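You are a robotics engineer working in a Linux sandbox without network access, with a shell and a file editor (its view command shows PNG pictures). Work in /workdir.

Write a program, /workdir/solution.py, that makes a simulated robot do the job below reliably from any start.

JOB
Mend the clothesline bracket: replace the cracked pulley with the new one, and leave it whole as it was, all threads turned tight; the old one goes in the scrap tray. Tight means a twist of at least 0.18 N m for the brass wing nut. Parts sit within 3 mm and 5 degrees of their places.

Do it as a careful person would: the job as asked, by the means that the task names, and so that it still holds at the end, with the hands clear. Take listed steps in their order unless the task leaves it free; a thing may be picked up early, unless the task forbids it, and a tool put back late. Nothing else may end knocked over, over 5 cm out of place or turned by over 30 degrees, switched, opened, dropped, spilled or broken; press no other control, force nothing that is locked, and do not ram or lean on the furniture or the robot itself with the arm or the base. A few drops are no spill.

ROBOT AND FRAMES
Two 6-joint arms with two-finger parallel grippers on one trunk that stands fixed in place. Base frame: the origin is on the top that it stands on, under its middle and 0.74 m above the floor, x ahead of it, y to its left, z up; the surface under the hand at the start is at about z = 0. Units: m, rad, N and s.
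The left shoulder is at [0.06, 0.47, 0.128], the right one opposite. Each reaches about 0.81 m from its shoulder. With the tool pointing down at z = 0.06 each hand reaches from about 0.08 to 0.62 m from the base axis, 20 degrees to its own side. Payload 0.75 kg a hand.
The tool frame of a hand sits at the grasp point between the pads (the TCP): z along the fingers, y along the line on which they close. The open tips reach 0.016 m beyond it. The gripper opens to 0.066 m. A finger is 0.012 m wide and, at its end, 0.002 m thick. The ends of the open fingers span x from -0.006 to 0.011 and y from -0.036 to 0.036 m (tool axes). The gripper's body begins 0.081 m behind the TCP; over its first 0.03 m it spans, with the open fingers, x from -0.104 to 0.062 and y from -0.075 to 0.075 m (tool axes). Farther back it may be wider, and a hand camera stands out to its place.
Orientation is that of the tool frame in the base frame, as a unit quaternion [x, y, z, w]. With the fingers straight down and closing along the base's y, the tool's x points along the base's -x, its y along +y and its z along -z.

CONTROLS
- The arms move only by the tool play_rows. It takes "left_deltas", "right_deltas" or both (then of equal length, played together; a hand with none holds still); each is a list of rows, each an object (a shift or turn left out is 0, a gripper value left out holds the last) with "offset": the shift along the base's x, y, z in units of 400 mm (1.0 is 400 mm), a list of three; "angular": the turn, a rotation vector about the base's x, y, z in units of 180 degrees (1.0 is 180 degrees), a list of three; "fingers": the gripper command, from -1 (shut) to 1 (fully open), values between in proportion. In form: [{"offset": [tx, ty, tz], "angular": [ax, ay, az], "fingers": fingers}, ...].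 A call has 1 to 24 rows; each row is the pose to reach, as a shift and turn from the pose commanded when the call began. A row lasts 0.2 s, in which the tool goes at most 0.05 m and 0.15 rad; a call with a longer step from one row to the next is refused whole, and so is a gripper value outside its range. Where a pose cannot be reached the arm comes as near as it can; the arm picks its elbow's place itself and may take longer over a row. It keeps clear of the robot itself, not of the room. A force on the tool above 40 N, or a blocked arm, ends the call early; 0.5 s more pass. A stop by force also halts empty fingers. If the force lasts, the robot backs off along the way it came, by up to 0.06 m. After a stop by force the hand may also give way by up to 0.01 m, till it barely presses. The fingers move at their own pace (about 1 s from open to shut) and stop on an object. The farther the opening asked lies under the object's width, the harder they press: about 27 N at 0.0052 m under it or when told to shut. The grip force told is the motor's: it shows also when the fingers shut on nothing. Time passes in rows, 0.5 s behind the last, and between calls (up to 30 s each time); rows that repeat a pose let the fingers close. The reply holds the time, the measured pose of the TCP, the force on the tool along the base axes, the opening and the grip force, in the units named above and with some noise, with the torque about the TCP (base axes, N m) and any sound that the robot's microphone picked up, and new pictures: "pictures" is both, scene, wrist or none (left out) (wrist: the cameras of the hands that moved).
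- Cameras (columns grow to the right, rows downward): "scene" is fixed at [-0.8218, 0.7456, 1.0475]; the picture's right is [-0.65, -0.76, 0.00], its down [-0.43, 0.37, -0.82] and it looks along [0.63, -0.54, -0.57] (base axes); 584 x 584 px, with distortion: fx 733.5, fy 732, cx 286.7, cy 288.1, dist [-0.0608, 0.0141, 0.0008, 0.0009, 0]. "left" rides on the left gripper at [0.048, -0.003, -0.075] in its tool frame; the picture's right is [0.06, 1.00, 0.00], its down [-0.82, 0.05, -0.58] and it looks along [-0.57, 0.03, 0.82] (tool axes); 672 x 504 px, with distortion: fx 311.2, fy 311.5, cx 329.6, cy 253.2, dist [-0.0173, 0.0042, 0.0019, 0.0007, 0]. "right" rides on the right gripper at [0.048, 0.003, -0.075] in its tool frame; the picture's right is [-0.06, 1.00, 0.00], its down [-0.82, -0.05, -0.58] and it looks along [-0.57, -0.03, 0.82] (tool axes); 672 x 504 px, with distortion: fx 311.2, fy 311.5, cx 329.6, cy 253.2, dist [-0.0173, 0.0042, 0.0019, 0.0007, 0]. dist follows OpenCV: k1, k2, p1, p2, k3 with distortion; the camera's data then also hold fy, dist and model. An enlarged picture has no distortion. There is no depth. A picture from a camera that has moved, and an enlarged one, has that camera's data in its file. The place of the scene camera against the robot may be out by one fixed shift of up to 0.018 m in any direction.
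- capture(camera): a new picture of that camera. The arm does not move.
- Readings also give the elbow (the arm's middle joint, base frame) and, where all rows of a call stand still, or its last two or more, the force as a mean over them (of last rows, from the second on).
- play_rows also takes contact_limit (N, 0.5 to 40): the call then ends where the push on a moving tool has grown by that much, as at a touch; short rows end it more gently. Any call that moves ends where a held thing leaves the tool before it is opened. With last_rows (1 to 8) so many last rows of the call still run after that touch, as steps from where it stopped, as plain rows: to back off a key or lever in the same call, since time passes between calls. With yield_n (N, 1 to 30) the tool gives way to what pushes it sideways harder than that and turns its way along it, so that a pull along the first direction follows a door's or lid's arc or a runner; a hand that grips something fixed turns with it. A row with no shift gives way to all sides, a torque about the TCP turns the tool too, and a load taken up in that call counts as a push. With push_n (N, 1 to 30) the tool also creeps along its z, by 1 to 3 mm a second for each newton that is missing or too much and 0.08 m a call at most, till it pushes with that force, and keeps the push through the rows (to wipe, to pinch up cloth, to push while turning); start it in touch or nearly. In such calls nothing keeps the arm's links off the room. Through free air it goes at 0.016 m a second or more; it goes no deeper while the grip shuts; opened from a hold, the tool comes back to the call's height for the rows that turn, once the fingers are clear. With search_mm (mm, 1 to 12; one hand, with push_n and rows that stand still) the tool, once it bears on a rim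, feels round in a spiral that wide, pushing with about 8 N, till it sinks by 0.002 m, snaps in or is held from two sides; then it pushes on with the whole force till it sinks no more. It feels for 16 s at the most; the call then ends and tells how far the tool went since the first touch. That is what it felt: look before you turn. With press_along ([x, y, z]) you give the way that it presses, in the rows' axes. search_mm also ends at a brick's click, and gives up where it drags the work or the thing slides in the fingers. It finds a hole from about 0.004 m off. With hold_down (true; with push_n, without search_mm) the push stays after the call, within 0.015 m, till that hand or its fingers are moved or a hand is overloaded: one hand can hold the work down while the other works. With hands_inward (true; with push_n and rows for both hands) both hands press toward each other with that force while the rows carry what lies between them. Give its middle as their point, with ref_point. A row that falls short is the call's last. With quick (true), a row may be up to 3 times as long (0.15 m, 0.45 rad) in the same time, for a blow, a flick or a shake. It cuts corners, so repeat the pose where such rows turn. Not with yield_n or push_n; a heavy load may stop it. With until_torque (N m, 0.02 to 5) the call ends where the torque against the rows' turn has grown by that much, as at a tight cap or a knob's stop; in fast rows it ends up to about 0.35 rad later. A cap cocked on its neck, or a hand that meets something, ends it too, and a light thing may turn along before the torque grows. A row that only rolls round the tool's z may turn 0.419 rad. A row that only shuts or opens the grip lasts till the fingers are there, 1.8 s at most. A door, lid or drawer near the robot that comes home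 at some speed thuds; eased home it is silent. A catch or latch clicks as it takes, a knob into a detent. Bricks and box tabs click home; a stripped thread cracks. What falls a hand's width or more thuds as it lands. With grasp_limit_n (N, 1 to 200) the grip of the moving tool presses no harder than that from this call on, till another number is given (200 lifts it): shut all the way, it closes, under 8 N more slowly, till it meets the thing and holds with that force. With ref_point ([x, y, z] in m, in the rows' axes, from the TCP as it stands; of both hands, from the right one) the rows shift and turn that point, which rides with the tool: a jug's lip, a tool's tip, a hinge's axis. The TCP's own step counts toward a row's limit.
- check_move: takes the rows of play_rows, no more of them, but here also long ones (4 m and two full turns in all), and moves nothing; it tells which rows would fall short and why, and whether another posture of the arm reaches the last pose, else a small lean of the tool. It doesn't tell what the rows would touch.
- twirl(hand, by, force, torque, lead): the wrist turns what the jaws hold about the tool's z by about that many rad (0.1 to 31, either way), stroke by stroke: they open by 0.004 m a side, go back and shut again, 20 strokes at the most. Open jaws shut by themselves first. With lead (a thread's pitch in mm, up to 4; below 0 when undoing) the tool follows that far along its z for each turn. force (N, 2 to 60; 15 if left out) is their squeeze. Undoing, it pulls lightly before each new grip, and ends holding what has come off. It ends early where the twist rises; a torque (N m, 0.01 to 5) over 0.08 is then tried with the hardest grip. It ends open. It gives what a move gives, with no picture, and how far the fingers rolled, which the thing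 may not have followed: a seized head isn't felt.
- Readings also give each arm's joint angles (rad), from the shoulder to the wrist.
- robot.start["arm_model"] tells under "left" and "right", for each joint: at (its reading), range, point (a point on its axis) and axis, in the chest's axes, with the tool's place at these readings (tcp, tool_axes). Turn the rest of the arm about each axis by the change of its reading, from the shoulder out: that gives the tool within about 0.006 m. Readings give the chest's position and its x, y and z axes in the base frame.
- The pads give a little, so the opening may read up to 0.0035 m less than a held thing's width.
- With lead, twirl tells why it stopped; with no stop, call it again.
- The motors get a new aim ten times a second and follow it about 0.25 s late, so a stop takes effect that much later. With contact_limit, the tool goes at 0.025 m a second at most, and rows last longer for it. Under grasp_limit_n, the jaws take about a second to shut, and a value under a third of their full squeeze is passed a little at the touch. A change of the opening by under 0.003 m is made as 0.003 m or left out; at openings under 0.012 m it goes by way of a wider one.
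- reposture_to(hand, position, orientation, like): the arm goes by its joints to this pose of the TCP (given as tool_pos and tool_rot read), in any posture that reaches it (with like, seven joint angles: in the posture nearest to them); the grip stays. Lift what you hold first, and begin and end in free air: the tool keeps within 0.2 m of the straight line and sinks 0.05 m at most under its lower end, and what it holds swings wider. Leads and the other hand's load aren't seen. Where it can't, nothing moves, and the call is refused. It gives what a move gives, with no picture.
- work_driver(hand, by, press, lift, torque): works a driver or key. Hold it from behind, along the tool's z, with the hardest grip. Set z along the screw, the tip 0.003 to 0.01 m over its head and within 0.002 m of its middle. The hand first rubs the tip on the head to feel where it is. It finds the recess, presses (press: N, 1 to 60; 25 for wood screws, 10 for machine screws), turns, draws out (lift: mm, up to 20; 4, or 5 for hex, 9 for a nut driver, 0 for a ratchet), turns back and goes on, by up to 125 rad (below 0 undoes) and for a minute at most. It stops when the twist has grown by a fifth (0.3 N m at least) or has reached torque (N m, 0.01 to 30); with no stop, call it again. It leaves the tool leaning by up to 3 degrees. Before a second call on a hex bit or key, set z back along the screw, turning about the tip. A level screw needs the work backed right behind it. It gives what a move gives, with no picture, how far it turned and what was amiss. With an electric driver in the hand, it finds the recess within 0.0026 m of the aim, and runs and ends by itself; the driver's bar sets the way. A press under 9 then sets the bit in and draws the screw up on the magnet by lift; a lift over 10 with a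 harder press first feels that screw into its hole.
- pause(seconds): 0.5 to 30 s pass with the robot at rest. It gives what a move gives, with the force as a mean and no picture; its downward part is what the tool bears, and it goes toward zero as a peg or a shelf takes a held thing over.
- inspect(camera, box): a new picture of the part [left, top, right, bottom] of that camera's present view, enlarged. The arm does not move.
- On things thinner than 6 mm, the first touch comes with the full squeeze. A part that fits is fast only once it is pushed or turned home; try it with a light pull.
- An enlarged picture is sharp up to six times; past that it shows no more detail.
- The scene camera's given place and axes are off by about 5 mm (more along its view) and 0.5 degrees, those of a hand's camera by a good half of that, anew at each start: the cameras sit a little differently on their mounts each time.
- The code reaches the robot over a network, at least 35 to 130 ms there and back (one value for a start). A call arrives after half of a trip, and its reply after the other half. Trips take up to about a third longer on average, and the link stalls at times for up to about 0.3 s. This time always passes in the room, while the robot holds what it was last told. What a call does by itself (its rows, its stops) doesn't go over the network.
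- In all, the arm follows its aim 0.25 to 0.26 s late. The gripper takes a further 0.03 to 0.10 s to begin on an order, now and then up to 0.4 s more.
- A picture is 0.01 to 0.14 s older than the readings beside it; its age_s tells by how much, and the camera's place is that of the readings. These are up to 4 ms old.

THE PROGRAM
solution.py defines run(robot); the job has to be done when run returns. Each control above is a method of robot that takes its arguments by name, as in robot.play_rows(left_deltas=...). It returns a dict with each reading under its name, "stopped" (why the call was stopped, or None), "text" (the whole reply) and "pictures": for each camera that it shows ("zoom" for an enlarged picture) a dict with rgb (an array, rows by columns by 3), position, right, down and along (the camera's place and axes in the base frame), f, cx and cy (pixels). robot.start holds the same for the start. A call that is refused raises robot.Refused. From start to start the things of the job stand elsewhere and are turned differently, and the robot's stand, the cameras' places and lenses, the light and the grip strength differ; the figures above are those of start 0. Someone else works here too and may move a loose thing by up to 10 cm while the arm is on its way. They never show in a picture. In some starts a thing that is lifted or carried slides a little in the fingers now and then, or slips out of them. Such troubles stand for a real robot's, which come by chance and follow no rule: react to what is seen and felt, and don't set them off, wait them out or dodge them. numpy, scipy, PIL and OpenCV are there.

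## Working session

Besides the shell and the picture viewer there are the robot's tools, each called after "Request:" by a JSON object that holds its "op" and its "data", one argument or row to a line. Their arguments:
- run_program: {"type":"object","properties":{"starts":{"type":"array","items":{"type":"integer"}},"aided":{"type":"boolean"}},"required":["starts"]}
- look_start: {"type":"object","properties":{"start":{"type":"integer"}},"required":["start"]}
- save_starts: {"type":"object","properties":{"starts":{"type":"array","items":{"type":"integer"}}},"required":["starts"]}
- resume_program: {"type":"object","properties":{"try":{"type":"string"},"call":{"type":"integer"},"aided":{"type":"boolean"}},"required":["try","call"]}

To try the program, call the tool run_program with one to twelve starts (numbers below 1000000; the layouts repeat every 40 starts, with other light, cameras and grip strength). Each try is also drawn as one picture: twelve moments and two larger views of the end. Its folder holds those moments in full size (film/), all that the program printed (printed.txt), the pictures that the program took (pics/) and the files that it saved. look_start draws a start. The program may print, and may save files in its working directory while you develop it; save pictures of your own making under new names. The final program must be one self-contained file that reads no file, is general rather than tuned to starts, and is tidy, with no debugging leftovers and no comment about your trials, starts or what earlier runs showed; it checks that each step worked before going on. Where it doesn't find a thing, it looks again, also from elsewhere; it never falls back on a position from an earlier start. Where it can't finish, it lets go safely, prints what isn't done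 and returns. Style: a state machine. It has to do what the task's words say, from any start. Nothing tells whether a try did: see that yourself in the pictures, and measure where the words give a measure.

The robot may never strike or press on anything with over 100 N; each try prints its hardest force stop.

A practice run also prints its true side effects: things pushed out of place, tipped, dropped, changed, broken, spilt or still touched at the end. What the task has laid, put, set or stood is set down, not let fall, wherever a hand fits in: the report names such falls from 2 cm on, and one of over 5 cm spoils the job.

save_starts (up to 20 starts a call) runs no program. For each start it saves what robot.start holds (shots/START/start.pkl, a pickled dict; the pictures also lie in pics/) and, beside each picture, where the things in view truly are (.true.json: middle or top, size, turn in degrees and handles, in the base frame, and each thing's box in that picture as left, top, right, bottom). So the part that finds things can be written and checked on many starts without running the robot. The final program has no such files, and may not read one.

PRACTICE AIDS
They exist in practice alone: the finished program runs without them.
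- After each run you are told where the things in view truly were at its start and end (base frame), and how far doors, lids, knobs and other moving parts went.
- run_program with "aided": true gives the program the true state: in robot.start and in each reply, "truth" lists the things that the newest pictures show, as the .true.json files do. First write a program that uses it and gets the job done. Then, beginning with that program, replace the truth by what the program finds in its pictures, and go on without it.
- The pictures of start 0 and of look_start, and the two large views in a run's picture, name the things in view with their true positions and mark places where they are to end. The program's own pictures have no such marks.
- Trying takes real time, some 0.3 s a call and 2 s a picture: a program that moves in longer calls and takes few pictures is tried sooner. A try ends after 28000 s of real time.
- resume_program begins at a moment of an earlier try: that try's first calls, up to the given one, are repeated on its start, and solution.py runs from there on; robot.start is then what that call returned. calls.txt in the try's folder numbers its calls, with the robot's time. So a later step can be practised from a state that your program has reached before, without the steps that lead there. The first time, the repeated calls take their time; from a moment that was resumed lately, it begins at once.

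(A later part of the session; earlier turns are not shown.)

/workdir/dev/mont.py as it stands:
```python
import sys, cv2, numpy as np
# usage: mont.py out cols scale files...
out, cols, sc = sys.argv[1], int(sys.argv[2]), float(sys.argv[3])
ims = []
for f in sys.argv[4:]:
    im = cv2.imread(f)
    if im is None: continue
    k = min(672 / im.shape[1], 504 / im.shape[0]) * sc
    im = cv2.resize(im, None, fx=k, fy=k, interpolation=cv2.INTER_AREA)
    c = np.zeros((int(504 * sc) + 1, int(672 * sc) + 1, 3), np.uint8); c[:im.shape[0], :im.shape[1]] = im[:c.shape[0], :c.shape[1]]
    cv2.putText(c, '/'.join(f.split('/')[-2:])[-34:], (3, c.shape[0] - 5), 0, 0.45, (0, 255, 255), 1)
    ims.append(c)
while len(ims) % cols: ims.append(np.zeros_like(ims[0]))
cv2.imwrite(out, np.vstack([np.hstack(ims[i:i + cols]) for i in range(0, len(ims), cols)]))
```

View /tmp/ends.jpg

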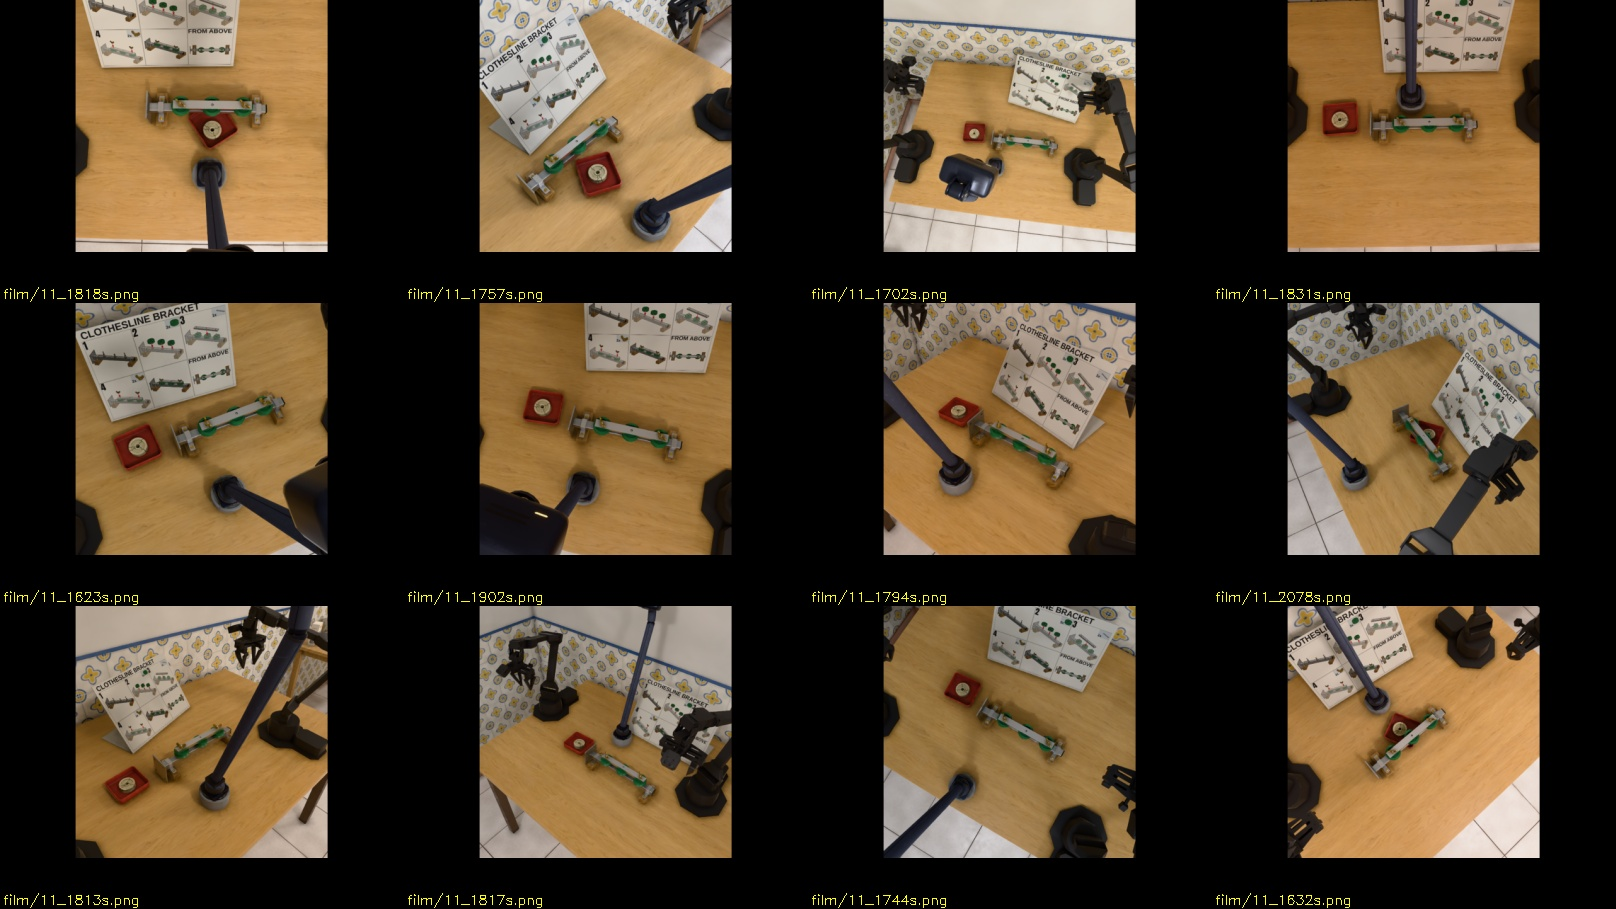

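Request:
{"op": "run_program", "data": {
  "starts": [395,396,397,398,399,400,401,402,403,404,405,406],
  "aided": false
}}

```text
start 395: the program ran to its end; ended at 1724 s after 859 calls; force stops 0; side effects: none; picture: runs/052_start395/film.png
truly, at the start (base frame, m): pulley middle [0.295, -0.015, 0.068], turned -90.0 degrees; pulley middle [0.188, 0.025, 0.009], turned 173.0 degrees; pulley middle [0.295, -0.195, 0.068], turned -90.0 degrees; keeper bar middle [0.295, -0.105, 0.083], turned -90.0 degrees; brass wing nut middle [0.295, -0.015, 0.099], turned -90.0 degrees; brass wing nut middle [0.295, -0.195, 0.099], turned -90.0 degrees; cracked pulley middle [0.295, -0.105, 0.068], turned -90.0 degrees; scrap tray top [0.33, 0.195, 0.004], turned -86.0 degrees; scrap tray middle [0.33, 0.195, 0.014], turned -86.0 degrees; leaflet middle [0.59, -0.066, 0.133], turned -103.0 degrees
truly, at the end (base frame, m): pulley middle [0.295, -0.015, 0.068], turned -90.0 degrees; pulley middle [0.295, -0.106, 0.068], turned -112.0 degrees; pulley middle [0.295, -0.195, 0.068], turned -90.0 degrees; keeper bar middle [0.295, -0.105, 0.083], turned -90.0 degrees; brass wing nut middle [0.295, -0.015, 0.099], turned -125.0 degrees; brass wing nut middle [0.295, -0.195, 0.099], turned -129.0 degrees; cracked pulley middle [0.33, 0.201, 0.013], turned 3.0 degrees; scrap tray top [0.33, 0.198, 0.004], turned -86.0 degrees; scrap tray middle [0.33, 0.198, 0.014], turned -86.0 degrees
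unscrew wing nut
unscrew wing nut
lay_aside keeper bar
scrap cracked pulley
mount new pulley
mount keeper bar
mount wing nut
mount wing nut
tighten wing nut
tighten wing nut
inspect 
Done: the bracket is mended.

start 396: the program ran to its end; ended at 2003 s after 989 calls; force stops 0; side effects: none; picture: runs/052_start396/film.png
truly, at the start (base frame, m): pulley middle [0.195, -0.015, 0.068], turned -90.0 degrees; pulley middle [0.145, -0.024, 0.009], turned 161.0 degrees; pulley middle [0.195, -0.195, 0.068], turned -90.0 degrees; keeper bar middle [0.195, -0.105, 0.083], turned -90.0 degrees; brass wing nut middle [0.195, -0.015, 0.099], turned -90.0 degrees; brass wing nut middle [0.195, -0.195, 0.099], turned -90.0 degrees; cracked pulley middle [0.195, -0.105, 0.068], turned -90.0 degrees; scrap tray top [0.23, 0.195, 0.004], turned -86.0 degrees; scrap tray middle [0.23, 0.195, 0.014], turned -86.0 degrees; leaflet middle [0.507, -0.201, 0.133], turned -75.0 degrees
truly, at the end (base frame, m): pulley middle [0.195, -0.015, 0.068], turned -90.0 degrees; pulley middle [0.195, -0.105, 0.068], turned -114.0 degrees; pulley middle [0.195, -0.195, 0.068], turned -90.0 degrees; keeper bar middle [0.196, -0.105, 0.083], turned -90.0 degrees; brass wing nut middle [0.195, -0.015, 0.099], turned 51.0 degrees; brass wing nut middle [0.195, -0.195, 0.099], turned 52.0 degrees; cracked pulley middle [0.229, 0.205, 0.013], turned -175.0 degrees; scrap tray top [0.229, 0.199, 0.004], turned -86.0 degrees; scrap tray middle [0.229, 0.199, 0.014], turned -86.0 degrees; leaflet middle [0.507, -0.201, 0.133], turned -75.0 degrees
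unscrew wing nut
unscrew wing nut
lay_aside keeper bar
scrap cracked pulley
mount new pulley
mount keeper bar
mount wing nut
mount wing nut
tighten wing nut
tighten wing nut
inspect 
Done: the bracket is mended.

start 397: the program ran to its end; ended at 1834 s after 891 calls; force stops 0; side effects: none; picture: runs/052_start397/film.png
truly, at the start (base frame, m): pulley middle [0.295, -0.015, 0.068], turned -90.0 degrees; pulley middle [0.11, -0.001, 0.009], turned 149.0 degrees; pulley middle [0.295, -0.195, 0.068], turned -90.0 degrees; keeper bar middle [0.295, -0.105, 0.083], turned -90.0 degrees; brass wing nut middle [0.295, -0.015, 0.099], turned -90.0 degrees; brass wing nut middle [0.295, -0.195, 0.099], turned -90.0 degrees; cracked pulley middle [0.295, -0.105, 0.068], turned -90.0 degrees; scrap tray top [0.33, 0.195, 0.004], turned -86.0 degrees; scrap tray middle [0.33, 0.195, 0.014], turned -86.0 degrees; leaflet middle [0.552, -0.226, 0.133], turned -75.0 degrees
truly, at the end (base frame, m): pulley middle [0.295, -0.015, 0.068], turned -90.0 degrees; pulley middle [0.295, -0.105, 0.068], turned 104.0 degrees; pulley middle [0.295, -0.195, 0.068], turned -90.0 degrees; keeper bar middle [0.295, -0.105, 0.083], turned -90.0 degrees; brass wing nut middle [0.295, -0.015, 0.099], turned 53.0 degrees; brass wing nut middle [0.295, -0.195, 0.099], turned -130.0 degrees; cracked pulley middle [0.329, 0.203, 0.013], turned 5.0 degrees; scrap tray top [0.329, 0.199, 0.004], turned -86.0 degrees; scrap tray middle [0.329, 0.199, 0.014], turned -86.0 degrees; leaflet middle [0.552, -0.226, 0.133], turned -75.0 degrees
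unscrew wing nut
unscrew wing nut
lay_aside keeper bar
scrap cracked pulley
mount new pulley
mount keeper bar
mount wing nut
mount wing nut
tighten wing nut
tighten wing nut
inspect 
Done: the bracket is mended.

start 398: the program ran to its end; ended at 2003 s after 943 calls; force stops 0; side effects: none; picture: runs/052_start398/film.png
truly, at the start (base frame, m): pulley middle [0.195, -0.015, 0.068], turned -90.0 degrees; pulley middle [0.045, -0.296, 0.009], turned 179.0 degrees; pulley middle [0.195, -0.195, 0.068], turned -90.0 degrees; keeper bar middle [0.195, -0.105, 0.083], turned -90.0 degrees; brass wing nut middle [0.195, -0.015, 0.099], turned -90.0 degrees; brass wing nut middle [0.195, -0.195, 0.099], turned -90.0 degrees; cracked pulley middle [0.195, -0.105, 0.068], turned -90.0 degrees; scrap tray top [0.23, 0.195, 0.004], turned -86.0 degrees; leaflet middle [0.478, -0.198, 0.133], turned -80.0 degrees; scrap tray middle [0.23, 0.195, 0.014], turned -86.0 degrees
truly, at the end (base frame, m): pulley middle [0.195, -0.015, 0.068], turned -90.0 degrees; pulley middle [0.195, -0.105, 0.068], turned 179.0 degrees; pulley middle [0.195, -0.195, 0.068], turned -90.0 degrees; keeper bar middle [0.196, -0.106, 0.083], turned -90.0 degrees; brass wing nut middle [0.195, -0.015, 0.099], turned -128.0 degrees; brass wing nut middle [0.195, -0.195, 0.099], turned 49.0 degrees; cracked pulley middle [0.23, 0.2, 0.013], turned -176.0 degrees; scrap tray top [0.23, 0.198, 0.004], turned -86.0 degrees; scrap tray middle [0.23, 0.198, 0.014], turned -86.0 degrees; leaflet middle [0.478, -0.198, 0.133], turned -80.0 degrees
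unscrew wing nut
unscrew wing nut
lay_aside keeper bar
scrap cracked pulley
mount new pulley
mount new pulley
mount keeper bar
mount wing nut
mount wing nut
tighten wing nut
tighten wing nut
inspect 
Done: the bracket is mended.

start 399: the program ran to its end; ended at 1929 s after 940 calls; force stops 0; side effects: none; picture: runs/052_start399/film.png
truly, at the start (base frame, m): pulley middle [0.195, -0.015, 0.068], turned -90.0 degrees; pulley middle [0.052, -0.305, 0.009], turned 56.0 degrees; pulley middle [0.195, -0.195, 0.068], turned -90.0 degrees; keeper bar middle [0.195, -0.105, 0.083], turned -90.0 degrees; brass wing nut middle [0.195, -0.015, 0.099], turned -90.0 degrees; brass wing nut middle [0.195, -0.195, 0.099], turned -90.0 degrees; cracked pulley middle [0.195, -0.105, 0.068], turned -90.0 degrees; scrap tray top [0.23, 0.195, 0.004], turned -86.0 degrees; scrap tray middle [0.23, 0.195, 0.014], turned -86.0 degrees; leaflet middle [0.54, -0.059, 0.133], turned -101.0 degrees
truly, at the end (base frame, m): pulley middle [0.195, -0.015, 0.068], turned -90.0 degrees; pulley middle [0.195, -0.105, 0.068], turned 56.0 degrees; pulley middle [0.195, -0.195, 0.068], turned -90.0 degrees; keeper bar middle [0.195, -0.106, 0.083], turned -90.0 degrees; brass wing nut middle [0.195, -0.015, 0.099], turned -127.0 degrees; brass wing nut middle [0.195, -0.195, 0.099], turned 53.0 degrees; cracked pulley middle [0.234, 0.196, 0.013], turned -176.0 degrees; scrap tray top [0.23, 0.195, 0.004], turned -86.0 degrees; scrap tray middle [0.23, 0.195, 0.014], turned -86.0 degrees
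unscrew wing nut
unscrew wing nut
lay_aside keeper bar
scrap cracked pulley
mount new pulley
mount new pulley
mount keeper bar
mount wing nut
mount wing nut
tighten wing nut
tighten wing nut
inspect 
Done: the bracket is mended.

start 400: the program ran to its end; ended at 1624 s after 827 calls; force stops 0; side effects: none; picture: runs/052_start400/film.png
truly, at the start (base frame, m): pulley middle [0.195, -0.015, 0.068], turned -90.0 degrees; pulley middle [0.234, -0.331, 0.009], turned -114.0 degrees; pulley middle [0.195, -0.195, 0.068], turned -90.0 degrees; keeper bar middle [0.195, -0.105, 0.083], turned -90.0 degrees; brass wing nut middle [0.195, -0.015, 0.099], turned -90.0 degrees; brass wing nut middle [0.195, -0.195, 0.099], turned -90.0 degrees; cracked pulley middle [0.195, -0.105, 0.068], turned -90.0 degrees; scrap tray top [0.23, 0.195, 0.004], turned -86.0 degrees; leaflet middle [0.492, -0.033, 0.133], turned -73.0 degrees; scrap tray middle [0.23, 0.195, 0.014], turned -86.0 degrees
truly, at the end (base frame, m): pulley middle [0.195, -0.015, 0.068], turned -90.0 degrees; pulley middle [0.195, -0.105, 0.068], turned -157.0 degrees; pulley middle [0.195, -0.195, 0.068], turned -90.0 degrees; keeper bar middle [0.195, -0.104, 0.083], turned -90.0 degrees; brass wing nut middle [0.195, -0.015, 0.099], turned -130.0 degrees; brass wing nut middle [0.195, -0.195, 0.099], turned -128.0 degrees; cracked pulley middle [0.23, 0.196, 0.013], turned -176.0 degrees; scrap tray top [0.23, 0.195, 0.004], turned -86.0 degrees; scrap tray middle [0.23, 0.195, 0.014], turned -86.0 degrees
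unscrew wing nut
unscrew wing nut
lay_aside keeper bar
scrap cracked pulley
mount new pulley
mount keeper bar
mount wing nut
mount wing nut
tighten wing nut
tighten wing nut
inspect 
Done: the bracket is mended.

start 401: the program ran to its end; ended at 1663 s after 848 calls; force stops 0; side effects: none; picture: runs/052_start401/film.png
truly, at the start (base frame, m): pulley middle [0.195, -0.015, 0.068], turned -90.0 degrees; pulley middle [0.233, -0.379, 0.009], turned 146.0 degrees; pulley middle [0.195, -0.195, 0.068], turned -90.0 degrees; keeper bar middle [0.195, -0.105, 0.083], turned -90.0 degrees; brass wing nut middle [0.195, -0.015, 0.099], turned -90.0 degrees; brass wing nut middle [0.195, -0.195, 0.099], turned -90.0 degrees; cracked pulley middle [0.195, -0.105, 0.068], turned -90.0 degrees; scrap tray top [0.23, 0.195, 0.004], turned -86.0 degrees; leaflet middle [0.453, -0.192, 0.133], turned -96.0 degrees; scrap tray middle [0.23, 0.195, 0.014], turned -86.0 degrees
truly, at the end (base frame, m): pulley middle [0.195, -0.015, 0.068], turned -90.0 degrees; pulley middle [0.195, -0.105, 0.068], turned 168.0 degrees; pulley middle [0.195, -0.195, 0.068], turned -90.0 degrees; keeper bar middle [0.196, -0.105, 0.083], turned -90.0 degrees; brass wing nut middle [0.195, -0.015, 0.099], turned -125.0 degrees; brass wing nut middle [0.195, -0.195, 0.099], turned -130.0 degrees; cracked pulley middle [0.229, 0.199, 0.013], turned -176.0 degrees; scrap tray top [0.23, 0.195, 0.004], turned -86.0 degrees; scrap tray middle [0.23, 0.195, 0.014], turned -86.0 degrees; leaflet middle [0.453, -0.192, 0.133], turned -96.0 degrees
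unscrew wing nut
unscrew wing nut
lay_aside keeper bar
scrap cracked pulley
mount new pulley
mount keeper bar
mount wing nut
mount wing nut
tighten wing nut
tighten wing nut
inspect 
Done: the bracket is mended.

start 402: the program ran to its end; ended at 1795 s after 895 calls; force stops 0; side effects: none; picture: runs/052_start402/film.png
truly, at the start (base frame, m): pulley middle [0.195, -0.015, 0.068], turned -90.0 degrees; pulley middle [0.179, -0.377, 0.009], turned 133.0 degrees; pulley middle [0.195, -0.195, 0.068], turned -90.0 degrees; keeper bar middle [0.195, -0.105, 0.083], turned -90.0 degrees; brass wing nut middle [0.195, -0.015, 0.099], turned -90.0 degrees; brass wing nut middle [0.195, -0.195, 0.099], turned -90.0 degrees; cracked pulley middle [0.195, -0.105, 0.068], turned -90.0 degrees; scrap tray top [0.23, 0.195, 0.004], turned -86.0 degrees; leaflet middle [0.419, -0.163, 0.133], turned -83.0 degrees; scrap tray middle [0.23, 0.195, 0.014], turned -86.0 degrees
truly, at the end (base frame, m): pulley middle [0.195, -0.015, 0.068], turned -90.0 degrees; pulley middle [0.196, -0.105, 0.068], turned -5.0 degrees; pulley middle [0.195, -0.195, 0.068], turned -90.0 degrees; keeper bar middle [0.195, -0.106, 0.083], turned -90.0 degrees; brass wing nut middle [0.195, -0.015, 0.099], turned -130.0 degrees; brass wing nut middle [0.195, -0.195, 0.099], turned -130.0 degrees; cracked pulley middle [0.231, 0.195, 0.013], turned -176.0 degrees; scrap tray top [0.23, 0.195, 0.004], turned -86.0 degrees; leaflet middle [0.419, -0.163, 0.133], turned -83.0 degrees; scrap tray middle [0.23, 0.195, 0.014], turned -86.0 degrees
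unscrew wing nut
unscrew wing nut
lay_aside keeper bar
scrap cracked pulley
mount new pulley
mount new pulley
mount keeper bar
mount wing nut
mount wing nut
tighten wing nut
tighten wing nut
inspect 
Done: the bracket is mended.

start 403: the program ran to its end; ended at 1796 s after 915 calls; force stops 0; side effects: none; picture: runs/052_start403/film.png
truly, at the start (base frame, m): pulley middle [0.155, -0.035, 0.068], turned 90.0 degrees; pulley middle [0.235, 0.372, 0.009], turned 14.0 degrees; pulley middle [0.155, 0.145, 0.068], turned 90.0 degrees; keeper bar middle [0.155, 0.055, 0.083], turned 90.0 degrees; brass wing nut middle [0.155, -0.035, 0.099], turned 90.0 degrees; brass wing nut middle [0.155, 0.145, 0.099], turned 90.0 degrees; cracked pulley middle [0.155, 0.055, 0.068], turned 90.0 degrees; scrap tray top [0.12, -0.245, 0.004], turned 94.0 degrees; scrap tray middle [0.12, -0.245, 0.014], turned 94.0 degrees
truly, at the end (base frame, m): pulley middle [0.155, -0.035, 0.068], turned 90.0 degrees; pulley middle [0.155, 0.055, 0.068], turned 160.0 degrees; pulley middle [0.155, 0.145, 0.068], turned 90.0 degrees; keeper bar middle [0.156, 0.054, 0.083], turned 90.0 degrees; brass wing nut middle [0.155, -0.035, 0.099], turned 54.0 degrees; brass wing nut middle [0.155, 0.145, 0.099], turned -146.0 degrees; cracked pulley middle [0.12, -0.247, 0.013], turned -177.0 degrees; scrap tray top [0.12, -0.245, 0.004], turned 94.0 degrees; scrap tray middle [0.12, -0.245, 0.014], turned 94.0 degrees
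unscrew wing nut
unscrew wing nut
lay_aside keeper bar
scrap cracked pulley
mount new pulley
mount new pulley
mount new pulley
mount keeper bar
mount wing nut
mount wing nut
mount wing nut
tighten wing nut
tighten wing nut
inspect 
Done: the bracket is mended.

start 404: the program ran to its end; ended at 1756 s after 877 calls; force stops 0; side effects: none; picture: runs/052_start404/film.png
truly, at the start (base frame, m): pulley middle [0.105, -0.035, 0.068], turned 90.0 degrees; pulley middle [0.22, 0.351, 0.009], turned -81.0 degrees; pulley middle [0.105, 0.145, 0.068], turned 90.0 degrees; keeper bar middle [0.105, 0.055, 0.083], turned 90.0 degrees; brass wing nut middle [0.105, -0.035, 0.099], turned 90.0 degrees; brass wing nut middle [0.105, 0.145, 0.099], turned 90.0 degrees; cracked pulley middle [0.105, 0.055, 0.068], turned 90.0 degrees; scrap tray top [0.07, -0.245, 0.004], turned 94.0 degrees; scrap tray middle [0.07, -0.245, 0.014], turned 94.0 degrees
truly, at the end (base frame, m): pulley middle [0.105, -0.035, 0.068], turned 90.0 degrees; pulley middle [0.105, 0.055, 0.068], turned 101.0 degrees; pulley middle [0.105, 0.145, 0.068], turned 90.0 degrees; keeper bar middle [0.105, 0.056, 0.083], turned 90.0 degrees; brass wing nut middle [0.105, -0.035, 0.099], turned -128.0 degrees; brass wing nut middle [0.105, 0.145, 0.099], turned 52.0 degrees; cracked pulley middle [0.069, -0.254, 0.013], turned 167.0 degrees; scrap tray top [0.07, -0.249, 0.004], turned 94.0 degrees; scrap tray middle [0.07, -0.249, 0.014], turned 94.0 degrees
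unscrew wing nut
unscrew wing nut
lay_aside keeper bar
scrap cracked pulley
mount new pulley
mount keeper bar
mount wing nut
mount wing nut
tighten wing nut
tighten wing nut
inspect 
Done: the bracket is mended.

start 405: the program ran to its end; ended at 1657 s after 815 calls; force stops 0; side effects: none; picture: runs/052_start405/film.png
truly, at the start (base frame, m): pulley middle [0.195, -0.015, 0.068], turned -90.0 degrees; pulley middle [0.312, -0.244, 0.009], turned 135.0 degrees; pulley middle [0.195, -0.195, 0.068], turned -90.0 degrees; keeper bar middle [0.195, -0.105, 0.083], turned -90.0 degrees; brass wing nut middle [0.195, -0.015, 0.099], turned -90.0 degrees; brass wing nut middle [0.195, -0.195, 0.099], turned -90.0 degrees; cracked pulley middle [0.195, -0.105, 0.068], turned -90.0 degrees; scrap tray top [0.23, 0.195, 0.004], turned -86.0 degrees; leaflet middle [0.487, 0.026, 0.133], turned -85.0 degrees; scrap tray middle [0.23, 0.195, 0.014], turned -86.0 degrees
truly, at the end (base frame, m): pulley middle [0.195, -0.015, 0.068], turned -90.0 degrees; pulley middle [0.195, -0.105, 0.068], turned 46.0 degrees; pulley middle [0.195, -0.195, 0.068], turned -90.0 degrees; keeper bar middle [0.195, -0.106, 0.083], turned -90.0 degrees; brass wing nut middle [0.195, -0.015, 0.099], turned -142.0 degrees; brass wing nut middle [0.195, -0.195, 0.099], turned -128.0 degrees; cracked pulley middle [0.235, 0.197, 0.013], turned -175.0 degrees; scrap tray top [0.23, 0.195, 0.004], turned -86.0 degrees; scrap tray middle [0.23, 0.195, 0.014], turned -86.0 degrees
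unscrew wing nut
unscrew wing nut
lay_aside keeper bar
scrap cracked pulley
mount new pulley
mount keeper bar
mount wing nut
mount wing nut
tighten wing nut
tighten wing nut
inspect 
Done: the bracket is mended.

start 406: the program ran to its end; ended at 1772 s after 889 calls; force stops 0; side effects: none; picture: runs/052_start406/film.png
truly, at the start (base frame, m): pulley middle [0.195, -0.015, 0.068], turned -90.0 degrees; pulley middle [0.128, -0.328, 0.009], turned 130.0 degrees; pulley middle [0.195, -0.195, 0.068], turned -90.0 degrees; keeper bar middle [0.195, -0.105, 0.083], turned -90.0 degrees; brass wing nut middle [0.195, -0.015, 0.099], turned -90.0 degrees; brass wing nut middle [0.195, -0.195, 0.099], turned -90.0 degrees; cracked pulley middle [0.195, -0.105, 0.068], turned -90.0 degrees; scrap tray top [0.23, 0.195, 0.004], turned -86.0 degrees; scrap tray middle [0.23, 0.195, 0.014], turned -86.0 degrees; leaflet middle [0.563, -0.062, 0.133], turned -97.0 degrees
truly, at the end (base frame, m): pulley middle [0.195, -0.015, 0.068], turned -90.0 degrees; pulley middle [0.195, -0.105, 0.068], turned 134.0 degrees; pulley middle [0.195, -0.195, 0.068], turned -90.0 degrees; keeper bar middle [0.196, -0.105, 0.083], turned -90.0 degrees; brass wing nut middle [0.195, -0.015, 0.099], turned -132.0 degrees; brass wing nut middle [0.195, -0.195, 0.099], turned -101.0 degrees; cracked pulley middle [0.229, 0.197, 0.013], turned -177.0 degrees; scrap tray top [0.23, 0.195, 0.004], turned -86.0 degrees; scrap tray middle [0.23, 0.195, 0.014], turned -86.0 degrees
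unscrew wing nut
unscrew wing nut
lay_aside keeper bar
scrap cracked pulley
mount new pulley
mount new pulley
mount keeper bar
mount keeper bar
mount wing nut
mount wing nut
tighten wing nut
tighten wing nut
inspect 
Done: the bracket is mended.
```

```bash
cd /workdir/dev; cmp ../solution.py final_051.py && cmp ../solution.py ../runs/052_start406/solution.py && echo same; python3 mont.py /tmp/ends2.jpg 4 0.6 ../runs/052_start*/film/11_*.png; for d in ../runs/05[12]_start*; do n=$(wc -l < $d/printed.txt); [ $n -ne 12 ] && echo $(basename $d) $n; done; grep -l -i 'slip\|Not done' ../runs/05[12]_start*/printed.txt
```

```text
same
051_start383 15
051_start384 14
051_start385 17
051_start387 13
051_start389 13
051_start390 14
052_start398 13
052_start399 13
052_start402 13
052_start403 15
052_start406 14
```

View /tmp/ends2.jpg

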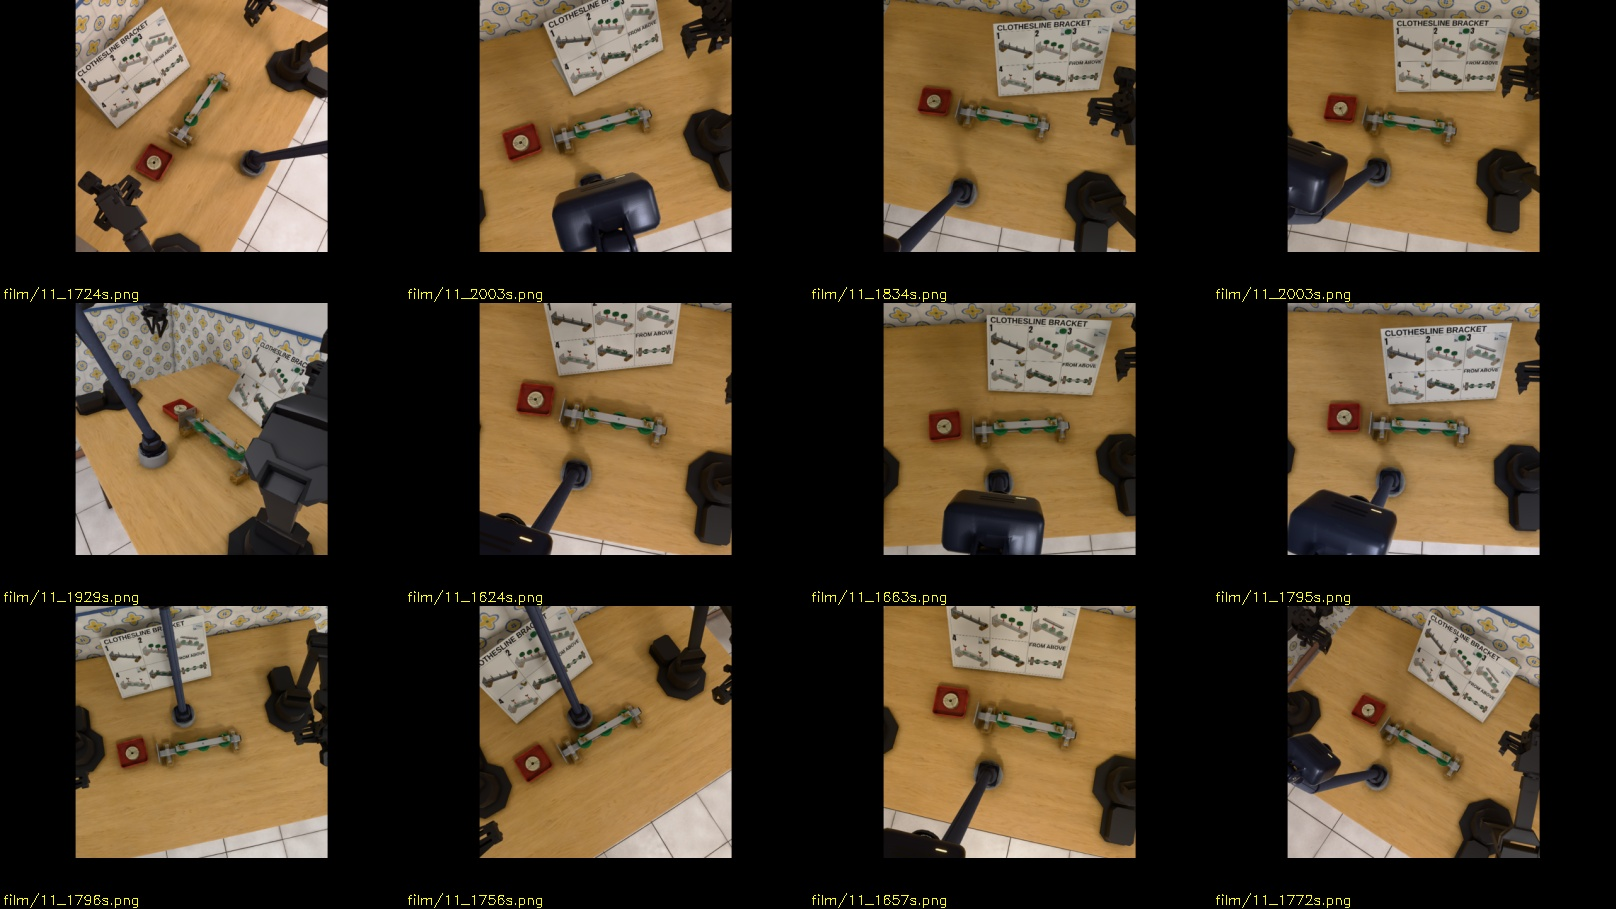

